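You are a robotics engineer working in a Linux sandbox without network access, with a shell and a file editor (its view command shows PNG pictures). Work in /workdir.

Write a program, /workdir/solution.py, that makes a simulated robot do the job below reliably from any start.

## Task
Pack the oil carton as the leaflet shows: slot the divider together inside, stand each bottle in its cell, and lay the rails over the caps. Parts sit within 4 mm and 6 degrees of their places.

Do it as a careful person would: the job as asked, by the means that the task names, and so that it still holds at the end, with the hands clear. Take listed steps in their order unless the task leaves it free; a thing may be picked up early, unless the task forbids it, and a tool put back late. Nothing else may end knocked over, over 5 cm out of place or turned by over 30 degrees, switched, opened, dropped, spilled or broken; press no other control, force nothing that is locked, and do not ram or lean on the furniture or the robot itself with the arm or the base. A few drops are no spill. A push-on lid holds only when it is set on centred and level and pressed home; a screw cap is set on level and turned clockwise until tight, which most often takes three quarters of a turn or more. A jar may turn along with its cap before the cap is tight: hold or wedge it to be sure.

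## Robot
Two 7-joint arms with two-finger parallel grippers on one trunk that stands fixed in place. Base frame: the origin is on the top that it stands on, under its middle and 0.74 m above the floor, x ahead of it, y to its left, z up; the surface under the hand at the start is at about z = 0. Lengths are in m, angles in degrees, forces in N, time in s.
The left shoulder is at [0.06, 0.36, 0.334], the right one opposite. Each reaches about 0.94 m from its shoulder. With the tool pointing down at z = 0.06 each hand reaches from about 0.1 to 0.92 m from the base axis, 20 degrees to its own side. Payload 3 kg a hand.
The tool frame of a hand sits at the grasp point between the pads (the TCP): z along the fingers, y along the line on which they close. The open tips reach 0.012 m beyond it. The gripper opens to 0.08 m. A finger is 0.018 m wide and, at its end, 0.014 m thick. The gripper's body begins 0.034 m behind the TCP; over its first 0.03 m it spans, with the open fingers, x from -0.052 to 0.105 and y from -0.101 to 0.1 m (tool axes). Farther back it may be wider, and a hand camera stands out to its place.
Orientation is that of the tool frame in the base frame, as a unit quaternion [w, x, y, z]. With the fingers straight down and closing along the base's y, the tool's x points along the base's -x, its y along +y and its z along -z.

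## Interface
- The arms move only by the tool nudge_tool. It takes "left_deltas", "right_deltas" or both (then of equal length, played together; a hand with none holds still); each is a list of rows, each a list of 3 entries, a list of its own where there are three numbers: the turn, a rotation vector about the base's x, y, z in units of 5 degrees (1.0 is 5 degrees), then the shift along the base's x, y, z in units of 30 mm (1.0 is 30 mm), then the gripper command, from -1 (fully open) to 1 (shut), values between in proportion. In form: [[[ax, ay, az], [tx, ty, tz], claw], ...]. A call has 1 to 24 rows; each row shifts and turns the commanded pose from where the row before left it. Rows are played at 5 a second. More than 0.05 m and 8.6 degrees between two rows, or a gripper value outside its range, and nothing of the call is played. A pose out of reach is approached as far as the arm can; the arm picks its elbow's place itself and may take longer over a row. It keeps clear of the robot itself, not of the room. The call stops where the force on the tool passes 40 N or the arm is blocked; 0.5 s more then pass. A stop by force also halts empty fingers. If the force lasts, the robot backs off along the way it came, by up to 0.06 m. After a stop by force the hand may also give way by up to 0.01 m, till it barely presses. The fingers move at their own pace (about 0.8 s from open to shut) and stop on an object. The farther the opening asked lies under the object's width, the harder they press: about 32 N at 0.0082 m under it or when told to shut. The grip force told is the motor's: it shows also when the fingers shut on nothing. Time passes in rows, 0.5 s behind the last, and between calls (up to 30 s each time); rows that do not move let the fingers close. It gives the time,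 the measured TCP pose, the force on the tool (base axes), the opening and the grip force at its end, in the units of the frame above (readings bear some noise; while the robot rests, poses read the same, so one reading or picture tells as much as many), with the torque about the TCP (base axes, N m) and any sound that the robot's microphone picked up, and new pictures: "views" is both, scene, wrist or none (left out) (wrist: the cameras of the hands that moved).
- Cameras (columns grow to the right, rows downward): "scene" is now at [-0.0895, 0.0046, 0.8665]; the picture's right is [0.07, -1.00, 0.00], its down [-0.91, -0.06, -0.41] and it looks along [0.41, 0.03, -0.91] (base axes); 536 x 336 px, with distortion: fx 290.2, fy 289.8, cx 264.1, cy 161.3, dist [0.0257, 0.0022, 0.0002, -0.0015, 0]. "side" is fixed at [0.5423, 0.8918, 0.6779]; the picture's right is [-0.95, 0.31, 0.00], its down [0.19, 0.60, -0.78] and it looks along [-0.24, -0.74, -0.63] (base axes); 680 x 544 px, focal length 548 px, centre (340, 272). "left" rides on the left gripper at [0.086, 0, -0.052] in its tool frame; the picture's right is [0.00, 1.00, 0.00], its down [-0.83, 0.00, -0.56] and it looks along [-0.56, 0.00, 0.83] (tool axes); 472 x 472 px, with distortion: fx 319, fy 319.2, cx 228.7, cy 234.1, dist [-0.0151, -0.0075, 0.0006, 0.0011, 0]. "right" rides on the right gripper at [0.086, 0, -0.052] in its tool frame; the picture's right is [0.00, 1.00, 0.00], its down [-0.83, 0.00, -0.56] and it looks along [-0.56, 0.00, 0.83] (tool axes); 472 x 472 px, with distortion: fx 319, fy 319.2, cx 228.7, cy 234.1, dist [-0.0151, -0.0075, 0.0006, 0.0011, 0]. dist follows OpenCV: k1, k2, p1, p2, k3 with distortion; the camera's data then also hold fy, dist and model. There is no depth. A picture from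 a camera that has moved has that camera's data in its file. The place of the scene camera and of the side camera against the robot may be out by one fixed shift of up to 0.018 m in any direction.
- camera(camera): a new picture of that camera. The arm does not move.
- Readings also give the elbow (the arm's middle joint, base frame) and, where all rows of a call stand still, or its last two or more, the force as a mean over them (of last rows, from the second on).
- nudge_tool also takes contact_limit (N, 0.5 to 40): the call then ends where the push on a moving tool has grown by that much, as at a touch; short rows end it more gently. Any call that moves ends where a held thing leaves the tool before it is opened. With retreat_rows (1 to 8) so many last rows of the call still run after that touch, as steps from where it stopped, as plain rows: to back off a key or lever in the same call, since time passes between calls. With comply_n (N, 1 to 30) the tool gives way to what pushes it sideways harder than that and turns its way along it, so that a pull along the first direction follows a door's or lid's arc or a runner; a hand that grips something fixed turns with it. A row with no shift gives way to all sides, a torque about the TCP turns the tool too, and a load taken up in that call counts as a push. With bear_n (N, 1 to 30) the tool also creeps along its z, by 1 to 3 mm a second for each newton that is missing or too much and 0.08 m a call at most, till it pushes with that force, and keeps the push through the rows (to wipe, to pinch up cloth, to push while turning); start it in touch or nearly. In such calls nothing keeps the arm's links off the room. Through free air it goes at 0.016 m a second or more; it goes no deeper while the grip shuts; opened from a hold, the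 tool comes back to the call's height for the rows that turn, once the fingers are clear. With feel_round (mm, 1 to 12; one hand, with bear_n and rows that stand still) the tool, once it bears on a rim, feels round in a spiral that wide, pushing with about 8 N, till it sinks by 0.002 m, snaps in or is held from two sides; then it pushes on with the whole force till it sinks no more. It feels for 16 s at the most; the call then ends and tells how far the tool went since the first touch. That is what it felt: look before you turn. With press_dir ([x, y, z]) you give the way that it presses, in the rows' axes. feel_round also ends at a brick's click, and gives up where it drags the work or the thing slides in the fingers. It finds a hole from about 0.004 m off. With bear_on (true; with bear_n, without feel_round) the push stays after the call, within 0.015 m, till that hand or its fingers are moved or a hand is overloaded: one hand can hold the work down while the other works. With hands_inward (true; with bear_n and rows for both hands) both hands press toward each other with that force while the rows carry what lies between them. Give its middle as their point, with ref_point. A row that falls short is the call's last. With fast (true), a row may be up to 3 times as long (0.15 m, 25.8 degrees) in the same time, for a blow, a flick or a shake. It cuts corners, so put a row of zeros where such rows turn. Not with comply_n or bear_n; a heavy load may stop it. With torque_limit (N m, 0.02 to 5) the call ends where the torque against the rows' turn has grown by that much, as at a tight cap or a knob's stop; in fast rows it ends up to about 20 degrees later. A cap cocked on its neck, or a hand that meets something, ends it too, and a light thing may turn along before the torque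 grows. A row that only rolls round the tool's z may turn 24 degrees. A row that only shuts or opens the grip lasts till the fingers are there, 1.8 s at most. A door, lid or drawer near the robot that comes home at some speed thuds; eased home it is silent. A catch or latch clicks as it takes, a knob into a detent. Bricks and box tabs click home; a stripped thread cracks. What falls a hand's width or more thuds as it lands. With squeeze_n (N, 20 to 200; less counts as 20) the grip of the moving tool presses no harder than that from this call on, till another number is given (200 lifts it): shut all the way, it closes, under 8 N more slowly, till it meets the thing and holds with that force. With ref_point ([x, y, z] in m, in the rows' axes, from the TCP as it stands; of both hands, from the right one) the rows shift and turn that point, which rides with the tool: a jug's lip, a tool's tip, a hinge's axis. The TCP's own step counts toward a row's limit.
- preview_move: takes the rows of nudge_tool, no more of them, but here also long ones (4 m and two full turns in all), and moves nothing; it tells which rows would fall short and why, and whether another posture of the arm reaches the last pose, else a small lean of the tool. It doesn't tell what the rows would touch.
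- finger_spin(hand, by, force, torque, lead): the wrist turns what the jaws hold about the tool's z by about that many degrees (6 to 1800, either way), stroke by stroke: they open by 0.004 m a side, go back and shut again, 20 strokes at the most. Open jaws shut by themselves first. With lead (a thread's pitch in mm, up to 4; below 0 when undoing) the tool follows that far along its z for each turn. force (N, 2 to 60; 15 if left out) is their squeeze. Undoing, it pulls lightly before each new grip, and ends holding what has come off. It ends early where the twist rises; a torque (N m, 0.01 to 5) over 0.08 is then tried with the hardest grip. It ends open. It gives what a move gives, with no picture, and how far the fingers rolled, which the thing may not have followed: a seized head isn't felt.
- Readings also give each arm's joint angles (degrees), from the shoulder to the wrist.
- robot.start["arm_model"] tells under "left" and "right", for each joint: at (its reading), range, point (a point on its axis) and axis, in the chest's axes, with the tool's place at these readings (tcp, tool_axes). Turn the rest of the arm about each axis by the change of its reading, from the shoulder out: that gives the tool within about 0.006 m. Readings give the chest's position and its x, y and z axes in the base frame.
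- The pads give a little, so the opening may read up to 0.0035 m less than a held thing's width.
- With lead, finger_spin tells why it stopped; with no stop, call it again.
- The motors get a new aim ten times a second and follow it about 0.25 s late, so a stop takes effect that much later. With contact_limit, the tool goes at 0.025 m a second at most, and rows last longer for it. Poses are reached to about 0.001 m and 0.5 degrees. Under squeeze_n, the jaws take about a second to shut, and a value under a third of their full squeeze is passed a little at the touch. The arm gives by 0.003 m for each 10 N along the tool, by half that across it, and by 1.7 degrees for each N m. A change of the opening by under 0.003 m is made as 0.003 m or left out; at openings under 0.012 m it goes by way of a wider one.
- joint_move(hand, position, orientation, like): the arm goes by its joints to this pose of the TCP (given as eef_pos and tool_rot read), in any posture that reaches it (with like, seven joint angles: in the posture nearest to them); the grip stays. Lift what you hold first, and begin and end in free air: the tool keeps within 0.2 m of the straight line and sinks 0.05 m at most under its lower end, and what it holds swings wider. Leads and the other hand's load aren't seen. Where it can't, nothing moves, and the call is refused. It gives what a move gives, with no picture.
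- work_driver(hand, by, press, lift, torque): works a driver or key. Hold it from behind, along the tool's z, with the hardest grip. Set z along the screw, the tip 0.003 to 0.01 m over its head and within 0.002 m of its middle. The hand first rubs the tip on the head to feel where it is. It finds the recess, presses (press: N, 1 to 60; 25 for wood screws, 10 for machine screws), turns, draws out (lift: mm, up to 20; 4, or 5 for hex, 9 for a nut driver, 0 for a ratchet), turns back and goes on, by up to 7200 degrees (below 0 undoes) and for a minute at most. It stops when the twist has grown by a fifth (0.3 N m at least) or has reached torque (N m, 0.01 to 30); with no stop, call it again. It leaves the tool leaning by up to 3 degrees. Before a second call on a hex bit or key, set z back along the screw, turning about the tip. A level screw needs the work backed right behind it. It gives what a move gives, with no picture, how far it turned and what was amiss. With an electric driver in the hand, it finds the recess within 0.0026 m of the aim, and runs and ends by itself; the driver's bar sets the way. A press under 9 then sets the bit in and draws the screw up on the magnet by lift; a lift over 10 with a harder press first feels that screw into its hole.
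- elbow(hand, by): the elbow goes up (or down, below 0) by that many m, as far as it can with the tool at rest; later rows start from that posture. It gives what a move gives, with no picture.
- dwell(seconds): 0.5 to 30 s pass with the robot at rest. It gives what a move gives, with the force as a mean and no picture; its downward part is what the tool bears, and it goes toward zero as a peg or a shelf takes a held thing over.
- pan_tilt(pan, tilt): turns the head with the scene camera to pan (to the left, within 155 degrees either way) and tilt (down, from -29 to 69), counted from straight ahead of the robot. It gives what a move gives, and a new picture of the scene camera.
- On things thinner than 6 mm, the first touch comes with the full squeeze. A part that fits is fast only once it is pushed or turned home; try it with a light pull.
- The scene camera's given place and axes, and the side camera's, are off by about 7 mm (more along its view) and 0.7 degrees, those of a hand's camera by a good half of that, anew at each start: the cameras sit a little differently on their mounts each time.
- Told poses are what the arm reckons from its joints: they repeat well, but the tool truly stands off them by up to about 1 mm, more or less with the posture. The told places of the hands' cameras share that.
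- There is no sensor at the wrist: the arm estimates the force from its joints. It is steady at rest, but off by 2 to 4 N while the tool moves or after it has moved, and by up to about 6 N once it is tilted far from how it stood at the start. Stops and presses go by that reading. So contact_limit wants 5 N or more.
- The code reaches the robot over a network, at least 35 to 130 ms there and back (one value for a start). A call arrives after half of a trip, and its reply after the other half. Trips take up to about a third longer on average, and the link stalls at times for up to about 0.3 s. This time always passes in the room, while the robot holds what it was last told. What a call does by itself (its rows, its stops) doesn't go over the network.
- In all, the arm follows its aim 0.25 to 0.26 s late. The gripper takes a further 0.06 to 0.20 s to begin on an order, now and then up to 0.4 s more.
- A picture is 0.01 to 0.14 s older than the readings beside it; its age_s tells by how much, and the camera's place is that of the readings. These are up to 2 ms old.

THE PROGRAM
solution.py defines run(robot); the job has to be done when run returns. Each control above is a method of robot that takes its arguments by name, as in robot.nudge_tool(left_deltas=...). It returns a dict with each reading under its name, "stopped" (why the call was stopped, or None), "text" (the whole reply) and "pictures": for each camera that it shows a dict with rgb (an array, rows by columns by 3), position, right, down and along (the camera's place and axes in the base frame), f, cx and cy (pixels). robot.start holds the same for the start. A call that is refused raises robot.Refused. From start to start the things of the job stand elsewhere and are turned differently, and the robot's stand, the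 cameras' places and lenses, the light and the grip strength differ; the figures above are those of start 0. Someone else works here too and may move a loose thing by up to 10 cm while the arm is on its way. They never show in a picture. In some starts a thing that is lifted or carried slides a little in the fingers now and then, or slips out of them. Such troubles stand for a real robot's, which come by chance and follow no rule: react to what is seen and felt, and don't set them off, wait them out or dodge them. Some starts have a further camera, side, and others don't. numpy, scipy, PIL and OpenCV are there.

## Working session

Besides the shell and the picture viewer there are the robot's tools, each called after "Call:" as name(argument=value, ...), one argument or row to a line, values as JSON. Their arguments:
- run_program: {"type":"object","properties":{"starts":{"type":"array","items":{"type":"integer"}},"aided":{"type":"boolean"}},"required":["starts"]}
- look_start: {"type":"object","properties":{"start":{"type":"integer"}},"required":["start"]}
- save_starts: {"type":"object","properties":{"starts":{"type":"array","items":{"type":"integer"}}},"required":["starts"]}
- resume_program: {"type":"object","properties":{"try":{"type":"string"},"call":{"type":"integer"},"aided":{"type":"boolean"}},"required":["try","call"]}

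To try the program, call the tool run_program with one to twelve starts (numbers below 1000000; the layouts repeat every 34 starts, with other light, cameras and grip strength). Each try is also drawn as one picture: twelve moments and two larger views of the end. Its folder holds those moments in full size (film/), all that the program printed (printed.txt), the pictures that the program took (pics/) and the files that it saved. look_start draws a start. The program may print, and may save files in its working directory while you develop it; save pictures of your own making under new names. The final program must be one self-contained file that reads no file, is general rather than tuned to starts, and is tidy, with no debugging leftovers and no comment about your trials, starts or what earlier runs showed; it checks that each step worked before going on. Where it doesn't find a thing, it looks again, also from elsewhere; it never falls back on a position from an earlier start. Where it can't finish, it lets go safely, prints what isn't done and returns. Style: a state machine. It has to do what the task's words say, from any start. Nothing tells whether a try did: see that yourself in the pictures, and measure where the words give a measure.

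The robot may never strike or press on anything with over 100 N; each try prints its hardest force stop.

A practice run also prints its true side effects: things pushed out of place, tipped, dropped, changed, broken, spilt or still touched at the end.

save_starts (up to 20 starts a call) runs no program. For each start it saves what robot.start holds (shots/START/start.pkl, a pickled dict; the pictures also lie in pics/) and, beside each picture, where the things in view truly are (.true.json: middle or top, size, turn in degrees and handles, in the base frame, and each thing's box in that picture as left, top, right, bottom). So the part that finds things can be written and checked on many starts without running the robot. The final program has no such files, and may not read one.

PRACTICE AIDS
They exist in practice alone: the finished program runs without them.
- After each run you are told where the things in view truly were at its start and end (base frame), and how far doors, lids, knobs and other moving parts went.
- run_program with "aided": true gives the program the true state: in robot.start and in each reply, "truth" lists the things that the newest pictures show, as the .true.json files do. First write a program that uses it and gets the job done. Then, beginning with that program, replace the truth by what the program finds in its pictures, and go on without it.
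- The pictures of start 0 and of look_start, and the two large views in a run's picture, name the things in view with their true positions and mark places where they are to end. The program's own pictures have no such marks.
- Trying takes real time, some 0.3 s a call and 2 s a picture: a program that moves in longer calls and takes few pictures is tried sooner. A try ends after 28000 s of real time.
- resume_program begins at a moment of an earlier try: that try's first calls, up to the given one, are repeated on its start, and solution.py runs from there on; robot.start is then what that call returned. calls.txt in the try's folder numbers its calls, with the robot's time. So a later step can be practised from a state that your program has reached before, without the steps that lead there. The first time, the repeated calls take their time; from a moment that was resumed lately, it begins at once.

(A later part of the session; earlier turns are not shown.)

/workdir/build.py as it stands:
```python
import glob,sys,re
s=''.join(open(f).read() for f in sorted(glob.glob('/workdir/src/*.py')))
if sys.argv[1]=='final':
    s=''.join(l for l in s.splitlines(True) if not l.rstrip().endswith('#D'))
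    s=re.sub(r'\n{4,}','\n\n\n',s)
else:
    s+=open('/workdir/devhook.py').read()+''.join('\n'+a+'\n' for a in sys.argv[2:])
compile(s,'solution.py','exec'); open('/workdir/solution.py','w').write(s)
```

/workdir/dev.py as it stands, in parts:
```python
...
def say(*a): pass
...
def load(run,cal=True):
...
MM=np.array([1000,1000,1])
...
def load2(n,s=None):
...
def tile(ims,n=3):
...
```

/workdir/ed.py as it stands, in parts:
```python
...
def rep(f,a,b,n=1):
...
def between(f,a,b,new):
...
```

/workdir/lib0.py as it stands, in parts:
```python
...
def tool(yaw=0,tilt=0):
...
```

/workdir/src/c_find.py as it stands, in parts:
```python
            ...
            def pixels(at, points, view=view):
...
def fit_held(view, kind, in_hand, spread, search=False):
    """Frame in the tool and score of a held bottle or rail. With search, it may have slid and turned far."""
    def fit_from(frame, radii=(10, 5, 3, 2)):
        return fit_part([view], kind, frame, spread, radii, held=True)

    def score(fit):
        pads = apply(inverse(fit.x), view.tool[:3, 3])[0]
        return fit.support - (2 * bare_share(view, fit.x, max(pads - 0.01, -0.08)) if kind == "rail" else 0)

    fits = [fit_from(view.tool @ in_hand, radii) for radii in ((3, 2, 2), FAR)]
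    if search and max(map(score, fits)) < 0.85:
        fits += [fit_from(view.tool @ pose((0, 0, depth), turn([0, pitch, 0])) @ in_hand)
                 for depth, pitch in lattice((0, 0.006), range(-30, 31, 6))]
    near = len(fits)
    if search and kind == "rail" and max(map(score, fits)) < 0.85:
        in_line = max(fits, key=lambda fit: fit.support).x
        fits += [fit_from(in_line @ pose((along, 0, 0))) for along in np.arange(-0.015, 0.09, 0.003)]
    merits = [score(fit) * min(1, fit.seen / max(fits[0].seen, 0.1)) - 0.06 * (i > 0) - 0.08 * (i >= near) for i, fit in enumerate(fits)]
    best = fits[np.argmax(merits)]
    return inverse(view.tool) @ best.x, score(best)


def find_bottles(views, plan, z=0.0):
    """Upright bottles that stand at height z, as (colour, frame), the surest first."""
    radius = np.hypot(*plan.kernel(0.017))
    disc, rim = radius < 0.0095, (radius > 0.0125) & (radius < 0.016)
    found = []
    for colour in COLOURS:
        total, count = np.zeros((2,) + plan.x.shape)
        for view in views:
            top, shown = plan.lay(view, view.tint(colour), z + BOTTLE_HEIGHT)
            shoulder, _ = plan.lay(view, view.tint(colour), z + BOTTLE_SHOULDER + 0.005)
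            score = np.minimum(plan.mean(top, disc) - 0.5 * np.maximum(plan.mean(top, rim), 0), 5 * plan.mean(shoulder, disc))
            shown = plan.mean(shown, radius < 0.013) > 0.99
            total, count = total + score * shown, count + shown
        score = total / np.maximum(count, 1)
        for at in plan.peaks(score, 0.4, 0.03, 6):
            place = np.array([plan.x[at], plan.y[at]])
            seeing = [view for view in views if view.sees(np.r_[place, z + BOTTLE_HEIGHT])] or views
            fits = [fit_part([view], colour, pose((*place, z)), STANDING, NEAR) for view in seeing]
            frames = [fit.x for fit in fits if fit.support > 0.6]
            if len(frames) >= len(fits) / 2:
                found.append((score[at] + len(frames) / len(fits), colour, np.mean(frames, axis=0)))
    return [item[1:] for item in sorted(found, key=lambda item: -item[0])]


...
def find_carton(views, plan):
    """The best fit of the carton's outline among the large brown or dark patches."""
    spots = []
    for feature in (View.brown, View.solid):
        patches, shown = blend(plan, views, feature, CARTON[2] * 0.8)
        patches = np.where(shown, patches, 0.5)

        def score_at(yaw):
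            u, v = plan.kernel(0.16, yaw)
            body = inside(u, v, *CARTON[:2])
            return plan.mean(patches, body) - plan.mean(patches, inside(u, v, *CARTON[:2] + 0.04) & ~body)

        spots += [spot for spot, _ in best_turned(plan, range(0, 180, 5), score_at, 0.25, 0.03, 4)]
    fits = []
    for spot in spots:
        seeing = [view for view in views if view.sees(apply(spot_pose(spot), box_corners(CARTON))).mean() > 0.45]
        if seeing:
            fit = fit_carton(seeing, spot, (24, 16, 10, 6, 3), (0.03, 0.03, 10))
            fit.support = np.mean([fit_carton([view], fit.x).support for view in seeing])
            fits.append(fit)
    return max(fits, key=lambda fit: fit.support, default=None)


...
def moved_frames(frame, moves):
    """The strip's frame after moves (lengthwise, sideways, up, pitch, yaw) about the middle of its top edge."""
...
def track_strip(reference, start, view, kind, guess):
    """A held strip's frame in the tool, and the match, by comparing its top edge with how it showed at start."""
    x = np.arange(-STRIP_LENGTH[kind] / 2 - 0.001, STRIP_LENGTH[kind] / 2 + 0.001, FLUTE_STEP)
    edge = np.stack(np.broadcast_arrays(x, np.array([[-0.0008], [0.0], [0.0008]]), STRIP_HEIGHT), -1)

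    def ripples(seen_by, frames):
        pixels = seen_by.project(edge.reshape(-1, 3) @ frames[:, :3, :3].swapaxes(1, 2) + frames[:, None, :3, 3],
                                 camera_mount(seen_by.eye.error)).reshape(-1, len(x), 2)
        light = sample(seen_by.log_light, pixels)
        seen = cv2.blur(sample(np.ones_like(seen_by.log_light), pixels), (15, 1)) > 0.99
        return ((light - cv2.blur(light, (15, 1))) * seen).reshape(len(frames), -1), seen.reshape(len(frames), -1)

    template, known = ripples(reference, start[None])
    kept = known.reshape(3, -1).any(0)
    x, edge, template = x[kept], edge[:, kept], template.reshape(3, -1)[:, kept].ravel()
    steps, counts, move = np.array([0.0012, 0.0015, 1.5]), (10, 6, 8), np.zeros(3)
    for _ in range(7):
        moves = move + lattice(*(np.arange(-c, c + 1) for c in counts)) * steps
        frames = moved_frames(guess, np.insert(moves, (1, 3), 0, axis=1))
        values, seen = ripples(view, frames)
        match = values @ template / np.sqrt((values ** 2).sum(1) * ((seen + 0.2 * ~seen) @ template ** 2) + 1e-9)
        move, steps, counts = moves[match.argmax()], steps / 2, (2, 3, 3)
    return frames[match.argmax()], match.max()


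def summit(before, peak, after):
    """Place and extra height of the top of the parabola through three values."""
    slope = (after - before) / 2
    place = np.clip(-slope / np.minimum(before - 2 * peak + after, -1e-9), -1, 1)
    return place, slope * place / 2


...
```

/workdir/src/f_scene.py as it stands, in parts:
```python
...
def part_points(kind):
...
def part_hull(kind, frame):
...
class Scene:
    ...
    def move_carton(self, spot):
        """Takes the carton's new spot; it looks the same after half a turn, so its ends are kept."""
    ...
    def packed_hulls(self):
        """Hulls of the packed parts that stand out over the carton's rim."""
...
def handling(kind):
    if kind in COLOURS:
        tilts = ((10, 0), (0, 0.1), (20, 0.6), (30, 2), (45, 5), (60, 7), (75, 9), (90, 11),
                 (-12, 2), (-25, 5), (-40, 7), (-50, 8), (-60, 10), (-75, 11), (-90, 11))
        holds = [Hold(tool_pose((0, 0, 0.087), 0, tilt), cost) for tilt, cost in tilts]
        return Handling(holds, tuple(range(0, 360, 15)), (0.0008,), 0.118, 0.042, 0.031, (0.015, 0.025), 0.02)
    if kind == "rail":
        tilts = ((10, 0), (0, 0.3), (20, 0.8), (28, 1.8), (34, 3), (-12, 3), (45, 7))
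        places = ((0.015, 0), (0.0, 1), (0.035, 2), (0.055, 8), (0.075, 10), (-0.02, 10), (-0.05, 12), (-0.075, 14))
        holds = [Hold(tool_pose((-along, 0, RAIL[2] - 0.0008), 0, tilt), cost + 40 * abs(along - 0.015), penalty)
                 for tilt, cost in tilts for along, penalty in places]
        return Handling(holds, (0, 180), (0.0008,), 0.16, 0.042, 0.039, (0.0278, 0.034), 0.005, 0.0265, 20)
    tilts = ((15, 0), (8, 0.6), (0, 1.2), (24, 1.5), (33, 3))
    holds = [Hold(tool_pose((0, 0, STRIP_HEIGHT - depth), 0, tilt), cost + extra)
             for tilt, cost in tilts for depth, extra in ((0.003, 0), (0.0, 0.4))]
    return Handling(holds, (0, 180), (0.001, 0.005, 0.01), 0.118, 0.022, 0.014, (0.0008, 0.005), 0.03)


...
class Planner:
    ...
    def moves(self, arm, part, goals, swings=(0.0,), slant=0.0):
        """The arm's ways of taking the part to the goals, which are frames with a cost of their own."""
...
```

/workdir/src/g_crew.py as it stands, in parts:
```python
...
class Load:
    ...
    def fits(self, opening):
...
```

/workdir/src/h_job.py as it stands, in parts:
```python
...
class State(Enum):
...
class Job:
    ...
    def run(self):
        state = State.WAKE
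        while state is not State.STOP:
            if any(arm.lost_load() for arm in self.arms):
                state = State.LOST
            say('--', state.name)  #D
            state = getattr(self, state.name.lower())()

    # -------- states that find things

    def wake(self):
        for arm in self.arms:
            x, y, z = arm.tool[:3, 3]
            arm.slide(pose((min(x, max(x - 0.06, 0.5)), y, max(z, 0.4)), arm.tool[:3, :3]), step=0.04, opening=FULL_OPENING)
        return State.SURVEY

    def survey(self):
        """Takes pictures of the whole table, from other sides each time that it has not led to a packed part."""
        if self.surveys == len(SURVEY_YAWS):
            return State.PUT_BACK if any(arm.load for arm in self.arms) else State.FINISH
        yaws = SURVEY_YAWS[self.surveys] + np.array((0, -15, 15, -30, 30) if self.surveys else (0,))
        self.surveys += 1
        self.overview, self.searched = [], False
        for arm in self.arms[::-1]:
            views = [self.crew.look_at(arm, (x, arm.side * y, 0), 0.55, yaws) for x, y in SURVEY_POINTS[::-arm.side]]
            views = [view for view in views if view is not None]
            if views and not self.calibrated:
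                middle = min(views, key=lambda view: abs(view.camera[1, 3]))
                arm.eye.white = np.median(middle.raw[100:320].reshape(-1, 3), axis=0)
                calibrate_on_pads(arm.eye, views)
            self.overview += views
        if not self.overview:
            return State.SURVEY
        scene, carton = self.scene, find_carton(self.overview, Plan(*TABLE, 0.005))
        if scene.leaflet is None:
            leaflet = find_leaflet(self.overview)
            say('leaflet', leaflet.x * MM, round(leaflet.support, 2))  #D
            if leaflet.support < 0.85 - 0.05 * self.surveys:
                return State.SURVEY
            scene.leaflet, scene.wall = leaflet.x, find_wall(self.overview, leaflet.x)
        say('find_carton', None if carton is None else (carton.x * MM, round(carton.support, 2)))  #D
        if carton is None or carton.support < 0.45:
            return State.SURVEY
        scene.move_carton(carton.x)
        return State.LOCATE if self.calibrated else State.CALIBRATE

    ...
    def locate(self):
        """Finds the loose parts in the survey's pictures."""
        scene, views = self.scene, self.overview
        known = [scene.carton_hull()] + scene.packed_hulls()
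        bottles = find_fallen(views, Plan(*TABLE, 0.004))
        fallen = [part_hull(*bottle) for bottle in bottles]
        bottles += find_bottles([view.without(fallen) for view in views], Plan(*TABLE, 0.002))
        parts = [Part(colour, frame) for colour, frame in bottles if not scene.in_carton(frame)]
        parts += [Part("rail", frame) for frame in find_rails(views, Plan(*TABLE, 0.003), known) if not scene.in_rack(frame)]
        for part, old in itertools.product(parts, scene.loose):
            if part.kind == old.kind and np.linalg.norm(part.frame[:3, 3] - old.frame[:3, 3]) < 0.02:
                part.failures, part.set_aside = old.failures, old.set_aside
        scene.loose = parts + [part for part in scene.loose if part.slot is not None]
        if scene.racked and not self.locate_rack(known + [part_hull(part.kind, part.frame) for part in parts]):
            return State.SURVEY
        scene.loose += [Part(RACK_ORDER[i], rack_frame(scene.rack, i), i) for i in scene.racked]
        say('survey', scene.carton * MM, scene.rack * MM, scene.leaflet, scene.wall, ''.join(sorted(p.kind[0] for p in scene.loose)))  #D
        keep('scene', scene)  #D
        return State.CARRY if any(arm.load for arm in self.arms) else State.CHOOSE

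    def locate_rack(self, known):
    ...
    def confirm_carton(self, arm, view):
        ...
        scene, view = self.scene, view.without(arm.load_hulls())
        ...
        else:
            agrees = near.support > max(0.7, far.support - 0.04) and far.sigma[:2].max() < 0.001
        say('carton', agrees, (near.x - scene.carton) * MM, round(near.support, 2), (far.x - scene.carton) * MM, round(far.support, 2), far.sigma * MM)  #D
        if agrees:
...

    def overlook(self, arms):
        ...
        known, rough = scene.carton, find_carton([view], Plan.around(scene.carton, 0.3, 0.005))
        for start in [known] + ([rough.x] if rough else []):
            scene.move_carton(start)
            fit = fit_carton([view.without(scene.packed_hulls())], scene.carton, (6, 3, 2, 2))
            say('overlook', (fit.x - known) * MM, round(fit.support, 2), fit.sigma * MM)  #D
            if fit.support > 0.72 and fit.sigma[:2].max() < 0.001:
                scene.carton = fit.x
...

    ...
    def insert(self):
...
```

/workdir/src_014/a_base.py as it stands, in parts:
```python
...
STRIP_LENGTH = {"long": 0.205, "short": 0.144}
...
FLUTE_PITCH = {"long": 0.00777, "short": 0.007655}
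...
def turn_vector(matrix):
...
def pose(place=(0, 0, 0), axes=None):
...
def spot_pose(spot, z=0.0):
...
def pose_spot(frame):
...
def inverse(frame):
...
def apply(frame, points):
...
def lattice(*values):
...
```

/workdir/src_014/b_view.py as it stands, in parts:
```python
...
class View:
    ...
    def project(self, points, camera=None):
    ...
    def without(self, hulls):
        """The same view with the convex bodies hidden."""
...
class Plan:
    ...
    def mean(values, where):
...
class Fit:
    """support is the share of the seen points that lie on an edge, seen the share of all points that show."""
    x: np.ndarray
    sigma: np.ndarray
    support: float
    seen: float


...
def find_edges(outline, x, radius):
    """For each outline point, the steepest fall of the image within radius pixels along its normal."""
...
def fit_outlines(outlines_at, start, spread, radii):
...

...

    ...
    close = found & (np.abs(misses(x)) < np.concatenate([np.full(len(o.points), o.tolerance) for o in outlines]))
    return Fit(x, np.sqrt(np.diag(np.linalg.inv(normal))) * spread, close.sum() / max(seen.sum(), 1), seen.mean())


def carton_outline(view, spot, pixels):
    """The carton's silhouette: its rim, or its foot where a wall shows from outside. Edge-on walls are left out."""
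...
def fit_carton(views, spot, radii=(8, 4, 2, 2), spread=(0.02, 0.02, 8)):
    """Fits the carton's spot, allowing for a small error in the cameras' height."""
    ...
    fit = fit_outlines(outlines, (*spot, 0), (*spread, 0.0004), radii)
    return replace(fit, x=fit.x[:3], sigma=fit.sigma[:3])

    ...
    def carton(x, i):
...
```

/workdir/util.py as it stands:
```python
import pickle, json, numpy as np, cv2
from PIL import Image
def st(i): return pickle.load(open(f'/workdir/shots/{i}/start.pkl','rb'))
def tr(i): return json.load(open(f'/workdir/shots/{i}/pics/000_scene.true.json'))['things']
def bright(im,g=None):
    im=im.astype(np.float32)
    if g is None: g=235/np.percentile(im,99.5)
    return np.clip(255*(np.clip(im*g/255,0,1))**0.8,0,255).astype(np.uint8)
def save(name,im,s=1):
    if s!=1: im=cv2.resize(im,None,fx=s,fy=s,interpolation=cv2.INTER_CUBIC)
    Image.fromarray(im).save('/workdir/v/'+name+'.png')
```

View /workdir/v/a.png

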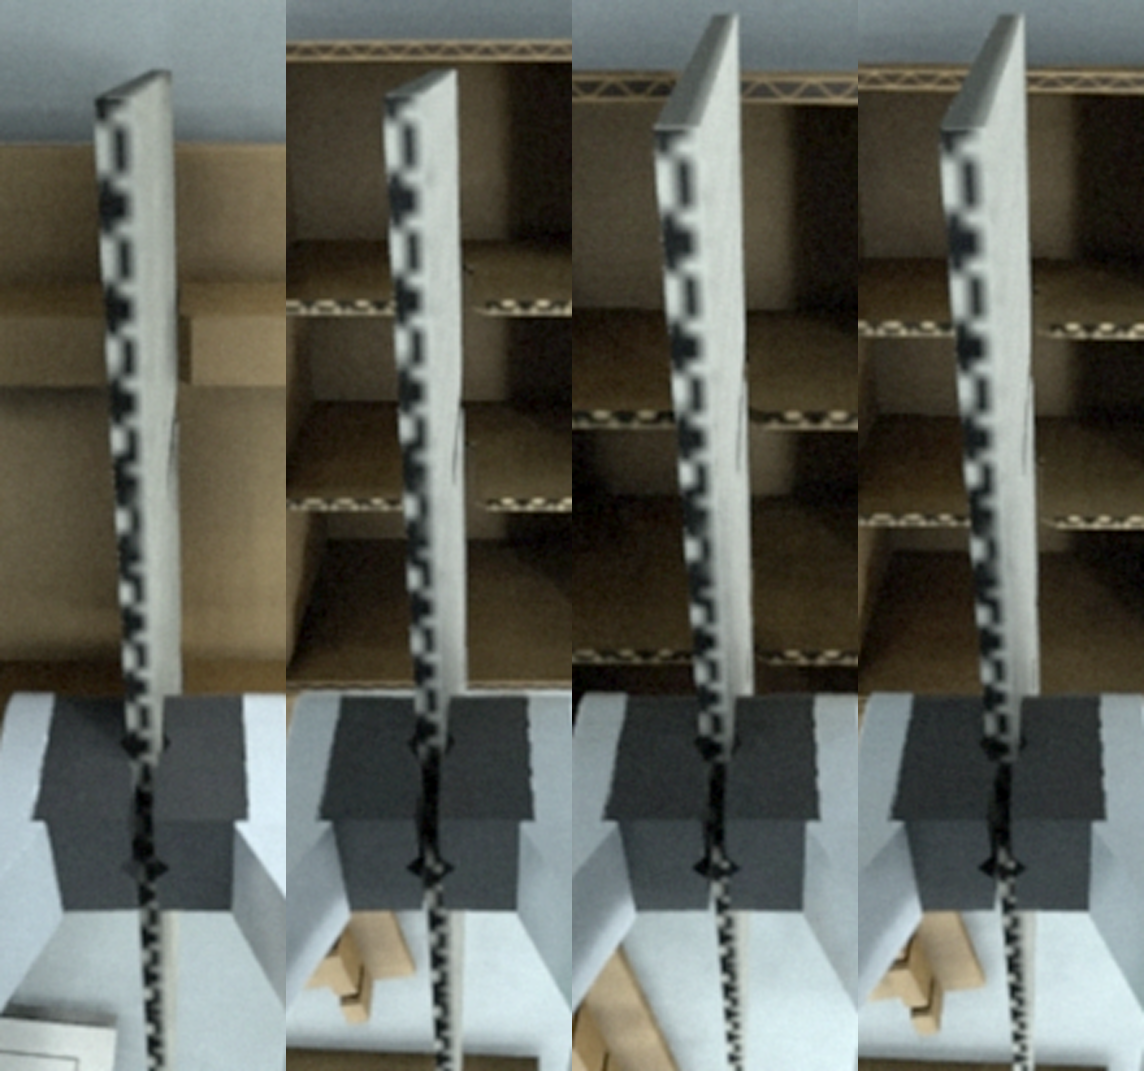

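```bash
cd /workdir && cat ed.py t18.py; cat > t20.py <<'E'
from dev import *
V,D=load2(19,198)
ims=[]
for i in (33,34,67,68):
    v=V[i]; spot=v.m['carton']
    if v.m['in_hand'] is not None: v=v.without([apply(v.tool@v.m['in_hand'],part_points('short'))])
    fit=fit_carton([v],spot,(6,3,2,2)); print(i,fit.support,fit.seen)
    im=cv2.resize(bright(v.raw),None,fx=1.3,fy=1.3,interpolation=cv2.INTER_CUBIC)
    for o in carton_outline(v,fit.x,lambda at,p:v.project(apply(spot_pose(at[:3]),p))):
        e,n,seen,found=find_edges(o,fit.x,2); px=o.pixels(fit.x,o.points); miss=((px-e)*n).sum(1)
        print('  side',seen.sum(),found.sum(),np.round(np.percentile(miss[found],(10,50,90)),2) if found.any() else '')
        for p,s,f,m in zip(px,seen,found,miss):
            if s: cv2.circle(im,tuple(np.int32(p*1.3)),2,(0,255,0) if f and abs(m)<1 else (255,255,0) if f else (255,0,0),-1)
    ims.append(im)
save('a',tile(ims,2))
E
python t20.py
```

```text
import os
def path(f): return next(p for p in ('/workdir/src/'+f,'/workdir/'+f) if os.path.exists(p))
def rep(f,a,b,n=1):
    f=path(f); s=open(f).read()
    assert s.count(a)>=1 and (n==0 or s.count(a)==n),(f,s.count(a),a[:60])
    open(f,'w').write(s.replace(a,b))
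def between(f,a,b,new):
    f=path(f); s=open(f).read(); i=s.index(a); j=s.index(b,i+1) if b else len(s)
    open(f,'w').write(s[:i]+new+s[j:])
# replay Load.measure on recorded in-hand views
import dev,time
from dev import *
L=[]
def say(*a): L.append(a)
dev.say=say
res=[]
for run in sys.argv[2:]:
  for f in sorted(glob.glob('runs/%s/dev.pkl'%run)):
    n,s=f.split('/')[1].split('_start'); V,D=load2(int(n),s); M=D['views']; load=None
    for i,m in enumerate(M):
        if m['state']=='GRASP': ref=i; load=None
        if m['state'] in ('INSERT','SET_DOWN') and m['in_hand'] is not None and (m['kind'] in COLOURS if sys.argv[1]=='b' else m['kind']=='rail') and (m['state']=='SET_DOWN' or m['opening']<0.032):
            if load is None: load=Load(Part(m['kind'],None),m['in_hand'],V[ref],m['in_hand'])
            L.clear(); t=time.time(); load.measure(V[i]); tilt=round(np.degrees(np.arccos(-load.gripped[2,2]))*np.sign(load.gripped[0,2]))
            res.append((round(L[0][1],2),L[0][2],n,s,i,m['kind'],tilt,'held',*L[1][1:],round(time.time()-t,1)))
res.sort(key=lambda r:-r[0]); print(len(res), np.percentile([r[0] for r in res],(50,90,97)))
for r in sorted([r for r in res if np.abs(r[9]).max()>3],key=lambda r:r[2:5]): print(*r)
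print(); res.sort(key=lambda r:r[1])
for r in res[:6]: print(*r)
33 0.6774193548387096 0.636986301369863
  side 33 26 [-0.14 -0.02  0.06]
  side 30 14 [-0.19 -0.05  0.05]
  side 30 23 [-0.35 -0.13 -0.02]
  side 0 0 
34 0.6428571428571429 0.863013698630137
  side 38 31 [-0.45 -0.18 -0.04]
  side 30 13 [-0.51 -0.27 -0.  ]
  side 28 25 [-0.34 -0.17 -0.1 ]
  side 30 14 [-1.61 -0.2  -0.14]
67 0.6914893617021277 0.6438356164383562
  side 34 27 [-0.19  0.01  0.14]
  side 30 14 [-0.26 -0.    0.12]
  side 30 24 [-0.16  0.01  0.07]
  side 0 0 
68 0.7063492063492064 0.863013698630137
  side 38 31 [-0.48 -0.04  0.11]
  side 30 21 [-0.26 -0.18 -0.07]
  side 28 25 [-0.18 -0.07  0.03]
  side 30 15 [-2.09 -0.29 -0.2 ]
```

View /workdir/v/a.png

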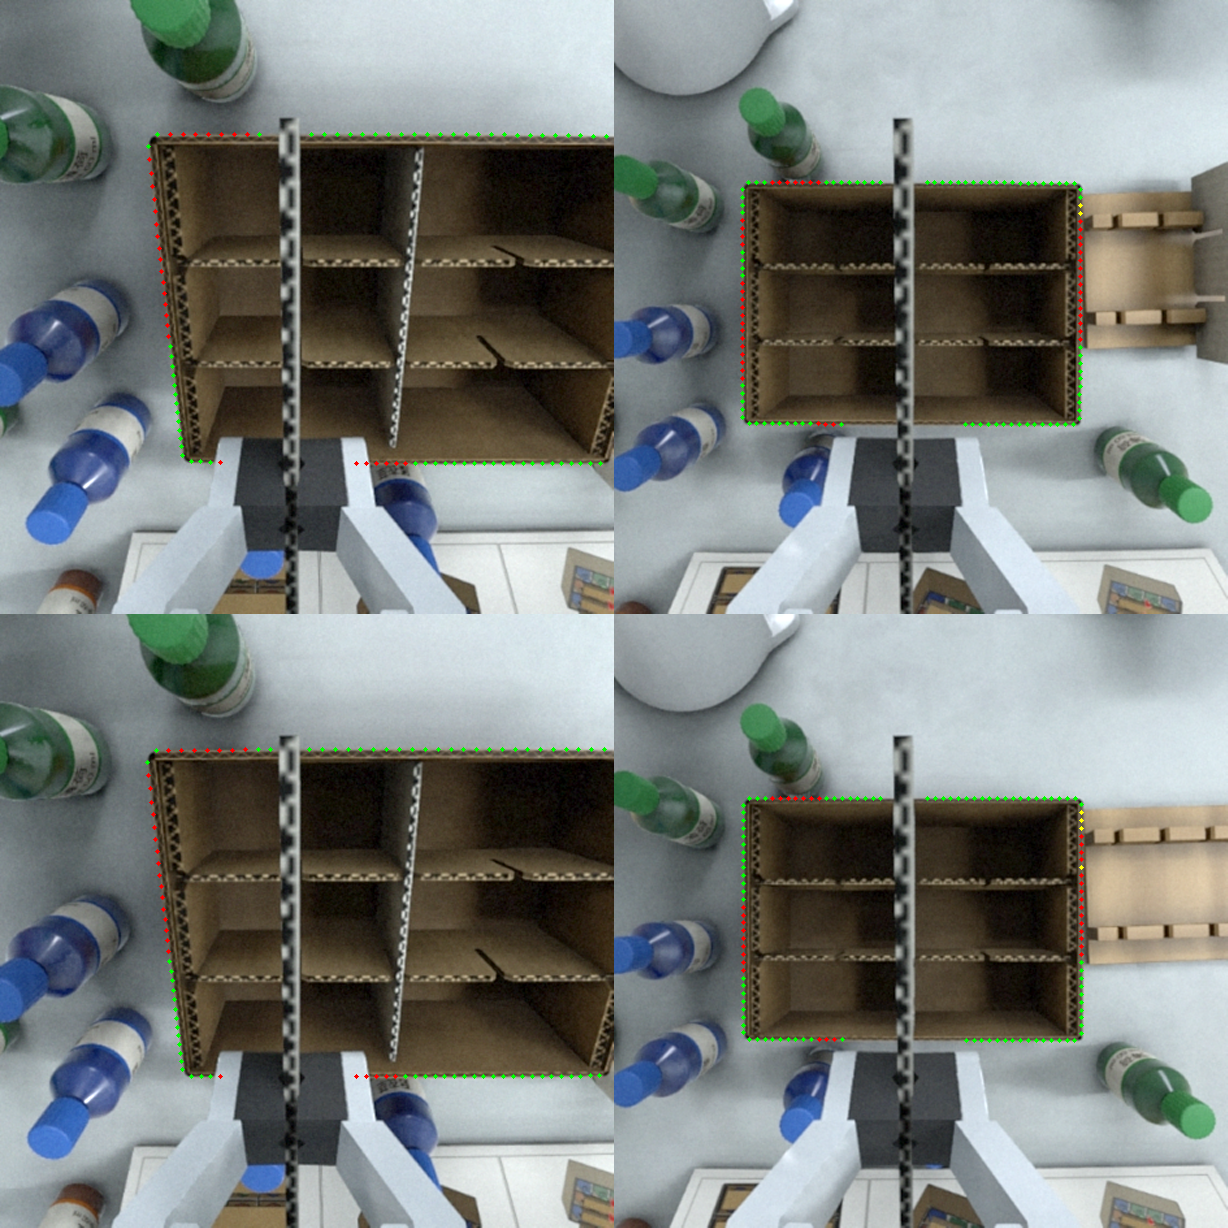

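```bash
cd /workdir && grep -h overlook runs/01[2-9]*/out.txt | awk '{print}' | python -c "
import sys,re
import numpy as np
R=[]
for l in sys.stdin:
    n=[float(x) for x in re.findall(r'-?\d+\.\d*',l.split('overlook')[1])]
    R.append(n)
R=np.array([r for r in R if len(r)==7]); print(len(R)); np.set_printoptions(suppress=True,precision=2)
print(R[np.abs(R[:,:2]).max(1)>2]); print(np.sort(R[:,3])[:30])"
cat > p.py <<'E'
from ed import *
rep('b_view.py','''    """support is the share of the seen points that lie on an edge, seen the share of all points that show."""
    x: np.ndarray
    sigma: np.ndarray
    support: float
    seen: float
''','''    """Fitted parameters and, for each outline point, its tangent, whether it shows and whether it lies on an edge."""
    x: np.ndarray
    tangents: np.ndarray
    seen: np.ndarray
    close: np.ndarray

    @property
    def support(self):
        return self.close.sum() / max(self.seen.sum(), 1)

    @property
    def weakest_support(self):
        """The support of the edges along x or of those along y, whichever is less. Few points count for little."""
        along_x = np.abs(self.tangents[:, 0]) > 0.7
        return min(self.close[edges].sum() / (self.seen[edges].sum() + 4) for edges in (along_x, ~along_x))
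''')
rep('b_view.py','''    return Fit(x, np.sqrt(np.diag(np.linalg.inv(normal))) * spread, close.sum() / max(seen.sum(), 1), seen.mean())
''','''    return Fit(x, np.vstack([o.tangents for o in outlines]), seen, close)
''')
rep('b_view.py','''    return replace(fit, x=fit.x[:3], sigma=fit.sigma[:3])''','''    return replace(fit, x=fit.x[:3])''')
rep('c_find.py','''min(1, fit.seen / max(fits[0].seen, 0.1))''','''min(1, fit.seen.mean() / max(fits[0].seen.mean(), 0.1))''')
rep('c_find.py','''            fit = fit_carton(seeing, spot, (24, 16, 10, 6, 3), (0.03, 0.03, 10))
            fit.support = np.mean([fit_carton([view], fit.x).support for view in seeing])
            fits.append(fit)
    return max(fits, key=lambda fit: fit.support, default=None)
''','''            spot = fit_carton(seeing, spot, (24, 16, 10, 6, 3), (0.03, 0.03, 10)).x
            found.append((spot, np.mean([fit_carton([view], spot).support for view in seeing])))
    spot, support = max(found, key=lambda item: item[1], default=(None, 0))
    say('find_carton', spot, round(support, 2))  #D
    return spot if support > 0.45 else None
''')
rep('c_find.py','''    fits = []
    for spot in spots:
''','''    found = []
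    for spot in spots:
''')
rep('c_find.py','''    """The best fit of the carton's outline among the large brown or dark patches."""''','''    """The carton's spot: the best fit of its outline among the large brown or dark patches; or None."""''')
E
cp -r src src_019; python p.py
cat > t21.py <<'E'
# carton support: right fits against fits from wrong starts
from dev import *
rng=np.random.default_rng(0); out=[]
for run in sys.argv[2:]:
  for f in sorted(glob.glob('runs/%s/dev.pkl'%run)):
    n,s=f.split('/')[1].split('_start'); V,D=load2(int(n),s); M=D['views']
    for i,m in enumerate(M[:-1]):
        if m['state'] not in ('INSERT','VERIFY','INSPECT','SEARCH') or (m['state']=='INSERT' and M[i-1]['state']=='INSERT' and m['tool'][2,3]<0.15): continue
        v=V[i]; sc=Scene(); sc.carton=M[i+1]['carton']
        for sl,fl in zip(sc.slots,m['filled']): sl.filled=fl
        if m['in_hand'] is not None: v=v.without([apply(v.tool@m['in_hand'],part_points(m['kind']))])
        v=v.without(sc.packed_hulls())
        a=fit_carton([v],sc.carton,(3,2,2),(0.0007,0.0007,0.4)); row=[int(n),int(s),i,sum(m['filled']),a.support,a.weakest_support]
        for k in range(2):
            d=rng.choice([3,5,8,12,20,35,50,80])/1000*rng.choice([-1,1]); off=np.zeros(3); off[k]=d
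            st_=pose_spot(spot_pose(sc.carton)@pose(off))
            near=fit_carton([v],st_,(3,2,2),(0.0007,0.0007,0.4)); far=fit_carton([v],st_,(16,10,5,3,2))
            row+=[d*1000,np.linalg.norm(near.x[:2]-a.x[:2])*1000,near.support,near.weakest_support,np.linalg.norm(far.x[:2]-a.x[:2])*1000,far.support,far.weakest_support]
        out.append(row)
np.save(sys.argv[1],np.array(out))
E
export OMP_NUM_THREADS=1; (python t21.py v/c1.npy '019*' &  python t21.py v/c2.npy '014*'; wait)
```

```text
144
[[-0.25  2.19 -0.1   0.98  0.12  0.13  0.1 ]
 [ 0.02 -2.18 -0.8   0.98  0.16  0.1   0.08]
 [-2.05 -0.52  0.1   0.93  0.13  0.12  0.09]]
[0.21 0.61 0.61 0.64 0.64 0.71 0.71 0.71 0.72 0.72 0.75 0.75 0.75 0.79
 0.8  0.8  0.83 0.85 0.86 0.86 0.87 0.87 0.87 0.87 0.88 0.88 0.89 0.89
 0.9  0.9 ]
```

```bash
cd /workdir && cat > t22.py <<'E'
import numpy as np
np.set_printoptions(suppress=True,precision=2,linewidth=200)
R=np.vstack([np.load('v/c1.npy'),np.load('v/c2.npy')]); print(len(R))
for name,sel in (('strips',R[:,3]<5),('bottles',(R[:,3]>=5)&(R[:,3]<17)),('rails',R[:,3]>=17)):
    r=R[sel]; print(name,len(r),'support',np.percentile(r[:,4],(0,1,5,25,50)),'weakest',np.percentile(r[:,5],(0,1,5,25,50)))
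    W=np.vstack([r[:,6:13],r[:,13:20]])
    n=W[W[:,1]>1.5]; f=W[W[:,4]>1.5]
    print('  wrong near',len(n),np.percentile(n[:,2],(50,90,99,100)),np.percentile(n[:,3],(50,90,99,100)))
    print('  wrong far ',len(f),np.percentile(f[:,5],(50,90,99,100)),np.percentile(f[:,6],(50,90,99,100)))
    print(n[n[:,3]>0.25][:8]); print(f[f[:,6]>0.3][:8])
    print(r[r[:,5]<0.42][:12,:6])
E
python t22.py
```

```text
1014
strips 259 support [0.62 0.65 0.74 0.89 0.95] weakest [0.23 0.39 0.56 0.77 0.85]
  wrong near 507 [0.45 0.67 0.85 1.  ] [0.   0.15 0.51 0.88]
  wrong far  297 [0.47 0.68 0.9  0.93] [0.03 0.23 0.62 0.79]
[[-8.    8.98  0.74  0.39  0.    1.    0.93]
 [-3.    2.75  0.78  0.44  0.    0.93  0.85]
 [ 3.    2.66  0.93  0.69  0.    0.97  0.79]
 [ 3.    2.7   1.    0.88  0.    1.    0.88]
 [-3.    2.9   0.64  0.28  0.    0.98  0.91]
 [ 8.    9.26  0.78  0.32  0.    0.99  0.9 ]
 [-3.    2.64  0.69  0.27  0.    0.95  0.87]
 [-3.    2.53  0.66  0.27  0.    0.83  0.64]]
[[ 20.    20.     0.47   0.    11.33   0.72   0.5 ]
 [  8.     7.06   0.12   0.     2.     0.93   0.74]
 [-50.    49.99   0.49   0.    60.55   0.91   0.79]
 [-12.    11.98   0.42   0.     9.2    0.7    0.47]
 [-12.    10.32   0.64   0.38  10.14   0.65   0.36]
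 [ 12.    12.03   0.54   0.     9.     0.73   0.39]
 [-12.    11.99   0.52   0.02   8.99   0.71   0.38]
 [-12.    12.     0.66   0.     9.42   0.89   0.62]]
[[ 19.   181.    39.     4.     0.65   0.23]
 [ 19.   198.    23.     1.     0.62   0.27]
 [ 19.   198.    33.     3.     0.68   0.41]
 [ 19.   198.    34.     3.     0.64   0.39]
 [ 19.   198.    67.     3.     0.69   0.41]
 [ 19.   198.    75.     3.     0.68   0.38]
 [ 19.   198.    77.     3.     0.69   0.41]
 [ 19.   198.   115.     4.     0.72   0.39]]
bottles 607 support [0.17 0.58 0.8  0.93 0.97] weakest [0.   0.   0.45 0.78 0.85]
  wrong near 1156 [0.44 0.66 0.89 1.  ] [0.   0.1  0.5  0.71]
  wrong far  631 [0.46 0.75 1.   1.  ] [0.05 0.47 0.81 0.88]
[[  3.     2.68   1.     0.56   1.87   1.     0.56]
 [-80.    80.3    0.53   0.34  80.28   0.56   0.38]
 [ 20.    21.43   0.67   0.56  21.75   0.62   0.46]
 [ 20.    19.95   0.58   0.27  21.25   0.7    0.48]
 [ 35.    34.38   0.73   0.53  28.67   0.79   0.64]
 [-80.    80.09   0.82   0.62  80.37   0.86   0.68]
 [  5.     2.59   0.78   0.47   0.     1.     0.94]
 [ 12.    11.86   0.66   0.29   0.05   0.98   0.71]]
[[ 50.    49.94   0.42   0.    66.87   0.47   0.36]
 [ 50.    50.01   0.39   0.    60.96   0.51   0.31]
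 [ 80.    79.99   0.55   0.03  73.35   0.86   0.76]
 [ 50.    49.94   0.34   0.03  59.9    0.85   0.59]
 [ 50.    49.99   0.46   0.03  59.81   0.85   0.7 ]
 [-50.    50.     0.55   0.    59.32   0.68   0.44]
 [  3.     2.68   1.     0.56   1.87   1.     0.56]
 [-80.    80.02   0.29   0.    66.9    0.52   0.36]]
[[ 19.   170.    58.     8.     0.52   0.31]
 [ 19.   171.    66.     7.     0.52   0.3 ]
 [ 19.   171.    68.     7.     0.58   0.  ]
 [ 19.   171.   121.    16.     0.89   0.  ]
 [ 19.   172.   109.    13.     0.75   0.29]
 [ 19.   175.    54.     7.     0.61   0.  ]
 [ 19.   175.    92.    13.     0.61   0.06]
 [ 19.   181.   101.    12.     1.     0.  ]
 [ 19.   181.   103.    12.     1.     0.  ]
 [ 19.   181.   104.    12.     1.     0.  ]
 [ 19.   184.    57.     7.     0.97   0.38]
 [ 19.   184.    58.     7.     0.98   0.38]]
rails 148 support [0.74 0.84 0.92 0.98 1.  ] weakest [0.   0.   0.   0.75 0.84]
  wrong near 289 [0.47 0.84 1.   1.  ] [0.   0.05 0.44 0.8 ]
  wrong far  171 [0.54 0.87 1.   1.  ] [0.   0.2  0.61 0.77]
[[  5.     2.97   0.77   0.41   0.     1.     0.94]
 [-20.    20.43   0.7    0.29  20.86   0.7    0.29]
 [ -3.     2.62   0.94   0.8    0.07   1.     0.82]
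 [ -3.     2.66   1.     0.69   0.02   1.     0.71]
 [ -3.     2.7    0.91   0.72   0.     1.     0.89]
 [ -3.     2.77   0.83   0.39   0.01   1.     0.78]
 [-80.    79.83   0.34   0.26  77.07   0.46   0.15]
 [ -3.     2.96   0.64   0.34   0.     0.99   0.87]]
[[ 50.    50.     0.32   0.    60.39   0.45   0.34]
 [ 12.    11.63   0.7    0.09  10.34   0.77   0.32]
 [ 50.    49.83   0.47   0.03  60.54   0.59   0.36]
 [ 80.    80.08   0.37   0.08  70.17   0.63   0.55]
 [ 20.    20.01   0.7    0.    27.41   0.81   0.44]
 [ 50.    50.01   0.42   0.    56.81   0.86   0.77]
 [-80.    80.     0.42   0.    70.31   0.52   0.31]
 [-80.    80.     0.23   0.    75.9    0.47   0.35]]
[[ 19.   170.   125.    19.     1.     0.  ]
 [ 19.   171.   149.    19.     1.     0.  ]
 [ 19.   172.   158.    19.     1.     0.2 ]
 [ 19.   173.   156.    19.     1.     0.  ]
 [ 19.   175.   147.    19.     1.     0.  ]
 [ 19.   176.   136.    19.     0.81   0.  ]
 [ 19.   181.   206.    19.     1.     0.  ]
 [ 19.   184.   133.    19.     1.     0.  ]
 [ 19.   185.   134.    19.     0.74   0.2 ]
 [ 19.   193.   131.    19.     0.95   0.  ]
 [ 19.   200.   128.    19.     1.     0.  ]
 [ 14.   136.   154.    19.     1.     0.  ]]
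```

```bash
cd /workdir && cat > p.py <<'E'
from ed import *
between('c_find.py','''    steps, counts, move = np.array([0.0012, 0.0015, 1.5]), (10, 6, 8), np.zeros(3)''','''def summit(''','''
    def best_of(moves):
        frames = moved_frames(guess, np.insert(moves, (1, 3), 0, axis=1))
        values, seen = ripples(view, frames)
        match = values @ template / np.sqrt((values ** 2).sum(1) * ((seen + 0.2 * ~seen) @ template ** 2) + 1e-9)
        return moves[match.argmax()], frames[match.argmax()], match.max()

    def from_flute(flute):
        steps = np.array([FLUTE_PITCH[kind] / 7, 0.0015, 1.5])
        move, _, _ = best_of(lattice(7 * flute + np.arange(-3, 4), range(-6, 7), range(-8, 9)) * steps)
        for halving in range(1, 7):
            move, frame, match = best_of(move + lattice(range(-2, 3), range(-3, 4), range(-3, 4)) * steps / 2 ** halving)
        return frame, match

    return max(map(from_flute, (0, -1, 1)), key=lambda found: found[1])


''')
rep('h_job.py','''        say('find_carton', None if carton is None else (carton.x * MM, round(carton.support, 2)))  #D
        if carton is None or carton.support < 0.45:
            return State.SURVEY
        scene.move_carton(carton.x)
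''','''        if carton is None:
            return State.SURVEY
        scene.move_carton(carton)
''')
rep('h_job.py','''            agrees = near.support > max(0.7, far.support - 0.04) and far.sigma[:2].max() < 0.001
        say('carton', agrees, (near.x - scene.carton) * MM, round(near.support, 2), (far.x - scene.carton) * MM, round(far.support, 2), far.sigma * MM)  #D''',
'''            agrees = near.support > max(0.6, far.support - 0.04) and near.weakest_support > 0.33
        say('carton', agrees, (near.x - scene.carton) * MM, round(near.support, 2), round(near.weakest_support, 2), (far.x - scene.carton) * MM, round(far.support, 2))  #D''')
rep('h_job.py','''        for start in [known] + ([rough.x] if rough else []):''','''        for start in [known] if rough is None else [known, rough]:''')
rep('h_job.py','''round(fit.support, 2), fit.sigma * MM)  #D
            if fit.support > 0.72 and fit.sigma[:2].max() < 0.001:''','''round(fit.support, 2), round(fit.weakest_support, 2))  #D
            if fit.support > 0.55 and fit.weakest_support > 0.3:''')
rep('h_job.py','''        if scene.racked and not self.locate_rack(known + [part_hull(part.kind, part.frame) for part in parts]):
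            return State.SURVEY
''','''        known += [part_hull(part.kind, part.frame) for part in parts]
        if scene.racked and not self.is_carrying() and not self.locate_rack(known):
            return State.SURVEY
''')
rep('h_job.py','''        return State.CARRY if any(arm.load for arm in self.arms) else State.CHOOSE''','''        return State.CARRY if self.is_carrying() else State.CHOOSE''')
rep('h_job.py','''            return State.PUT_BACK if any(arm.load for arm in self.arms) else State.FINISH''','''            return State.PUT_BACK if self.is_carrying() else State.FINISH''')
rep('h_job.py','''    # -------- states that find things
''','''    def is_carrying(self):
        return any(arm.load is not None for arm in self.arms)

    # -------- states that find things
''')
rep('f_scene.py','''                 for tilt, cost in tilts for along, penalty in places]''','''                 for tilt, cost in tilts for along, penalty in places if tilt < 40 or along < -0.04]''')
E
python p.py; cat > t23.py <<'E'
# replay track_strip on recorded in-hand views
from dev import *
import time
res=[]
for run in sys.argv[1:]:
  for f in sorted(glob.glob('runs/%s/dev.pkl'%run)):
    n,s=f.split('/')[1].split('_start'); V,D=load2(int(n),s); M=D['views']; g=None
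    for i,m in enumerate(M):
        if m['state']=='GRASP': ref=i; g=None
        if m['state']=='INSERT' and m['in_hand'] is not None and m['kind'] in STRIP_LENGTH and m['opening']<0.005:
            if g is None: g=cur=m['in_hand']
            t=time.time(); cur,sc=track_strip(V[ref],g,V[i],m['kind'],cur); c=inverse(g)@cur
            res.append((n,s,i,m['kind'],round(sc,2),np.round([c[0,3]*1000,c[2,3]*1000,turn_vector(c[:3,:3])[1]],1),round(time.time()-t,1)))
print(len(res),np.percentile([r[4] for r in res],(0,2,10,50)))
for r in res:
    if r[4]<0.9 or np.abs(r[5]).max()>1.5: print(*r)
E
export OMP_NUM_THREADS=1; python t23.py '019*' '014*' > v/o1 & python t23.py '012*' '013*' >v/o2; wait; cat v/o1 v/o2
```

```text
250 [0.9  0.93 0.94 0.97]
019 170 31 short 0.97 [ 0.3 -3.5 -0.2] 0.6
019 170 32 short 0.95 [ 0.1 -3.4 -0. ] 0.6
019 175 13 long 0.93 [ 0.2 -6.4 -0.1] 0.7
019 175 14 long 0.96 [ 0.1 -6.3 -0.1] 0.7
019 181 37 short 0.95 [ 0.1 -2.2 -0.1] 0.7
019 181 38 short 0.95 [-7.1 -1.5  7.4] 0.7
019 181 39 short 0.95 [-7.2 -1.4  7.4] 0.7
019 181 40 short 0.96 [-7.3 -1.4  7.5] 0.7
019 181 41 short 0.96 [-7.2 -1.4  7.4] 0.6
019 181 42 short 0.95 [-7.1 -1.5  7.4] 0.7
014 137 32 short 0.94 [-0.7 -1.9  0.3] 0.6
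014 138 37 short 0.97 [-0.3 -6.9  0. ] 0.8
014 138 38 short 0.97 [-0.3 -6.9  0. ] 0.8
014 166 20 long 0.95 [ 0.8 -6.4 -0.4] 1.0
014 166 21 long 0.96 [ 0.8 -6.4 -0.4] 0.9
242 [0.89 0.9  0.93 0.96]
012 113 14 long 0.89 [0. 0. 0.] 0.7
012 115 14 long 0.89 [ 0.1  0.  -0.2] 0.6
012 119 32 short 0.91 [-1.7  0.7  1.2] 0.5
012 122 20 long 0.89 [ 0.7  0.1 -0.7] 0.6
013 131 14 long 0.89 [ 0.4  0.1 -0.4] 1.0
```

```bash
cd /workdir && cat > t24.py <<'E'
from dev import *
V,D=load2(19,198); M=D['views']; g=cur=M[33]['in_hand']
T={l[0]:l[3].get('time') for l in D['log']}
for i in range(33,53):
    if M[i]['hand']!='left': continue
    cur,sc=track_strip(V[32],g,V[i],'short',cur); c=inverse(g)@cur
    print(i,T[M[i]['call']-1],round(sc,2),np.round([c[0,3]*1000,c[2,3]*1000,turn_vector(c[:3,:3])[1]],1),M[i]['opening'])
print([(l[0],l[1],l[3].get('time')) for l in D['log'] if 152<l[0]<163])
E
python t24.py; for r in 12 13 14 19; do echo run $r; grep -c LOST\ [bgors] runs/0${r}_*/out.txt | sed 's/runs.0.._start//;s/.out.txt//' | tr '\n' ' '; echo; done
```

```text
33 None 0.99 [-0.1  0.   0. ] 0.0025
34 154.5 0.99 [ 0. -0. -0.] 0.0025
38 171.8 0.99 [-0.1  0.   0.1] 0.0025
39 174.2 0.99 [0.1 0.  0. ] 0.0025
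40 175.9 0.98 [0.  0.1 0.1] 0.0025
41 183.5 0.96 [ 5.1 -5.3 -2.9] 0.0024
42 185.1 0.96 [ 5.  -5.3 -2.9] 0.0024
46 202.6 0.94 [ 5.7 -7.7 -2.9] 0.0023
47 205.1 0.97 [ 5.9 -7.9 -3. ] 0.0023
48 207.6 0.95 [ 6.  -7.9 -3. ] 0.0023
49 214.8 0.97 [ 6.1 -7.8 -3. ] 0.0023
50 216.3 0.97 [ 6.1 -7.8 -3. ] 0.0023
[(153, 'joint_move', 223.4), (154, 'camera', None), (155, 'joint_move', 225.2), (156, 'camera', None), (157, 'joint_move', 227.7), (158, 'camera', None), (159, 'joint_move', 230.6), (160, 'joint_move', 232.4), (161, 'joint_move', 234.2), (162, 'joint_move', 235.3)]
run 12
103:0 108:0 110:0 113:1 115:2 116:0 117:2 118:1 119:0 120:0 121:0 122:0 
run 13
123:1 124:0 125:2 126:0 127:0 128:2 129:0 130:0 131:1 132:1 133:0 134:0 
run 14
136:2 137:0 138:1 142:0 147:0 159:1 160:0 161:0 162:1 164:2 166:2 169:0 
run 19
170:0 171:1 172:0 173:2 175:1 176:0 181:1 184:0 185:0 193:0 198:1 200:0 
```

```bash
cd /workdir && cat > p.py <<'E'
from ed import *
rep('f_scene.py','''             for tilt, cost in tilts for depth, extra in ((0.003, 0), (0.0, 0.4))]''','''             for tilt, cost in tilts for depth, extra in ((0.009, 0), (0.003, 0.8), (0.0, 1.4)) if tilt < 30 or depth < 0.005]''')
E
python p.py; python build.py dev; cat > ends.py <<'E'
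# python ends.py RUN -> v/a.png : last wrist view of the carton for each start
from dev import *
ims=[]
for f in sorted(glob.glob('runs/%03d_start*/dev.pkl'%int(sys.argv[1]))):
    s=f.split('start')[1].split('/')[0]; V,D=load2(int(sys.argv[1]),s); v=V[len(V)-1]
    c=v.project(np.r_[v.m['carton'][:2],0.09]); x,y=np.clip(np.int32(c),175,472-175)
    im=cv2.resize(bright(v.raw)[max(y-130,0):y+130,x-175:x+175],(300,222),interpolation=cv2.INTER_AREA); cv2.putText(im,s,(3,16),0,0.6,(255,0,0),2); ims.append(im)
save('a',tile(ims,4))
E
python ends.py 19
```

```text
(no output)
```

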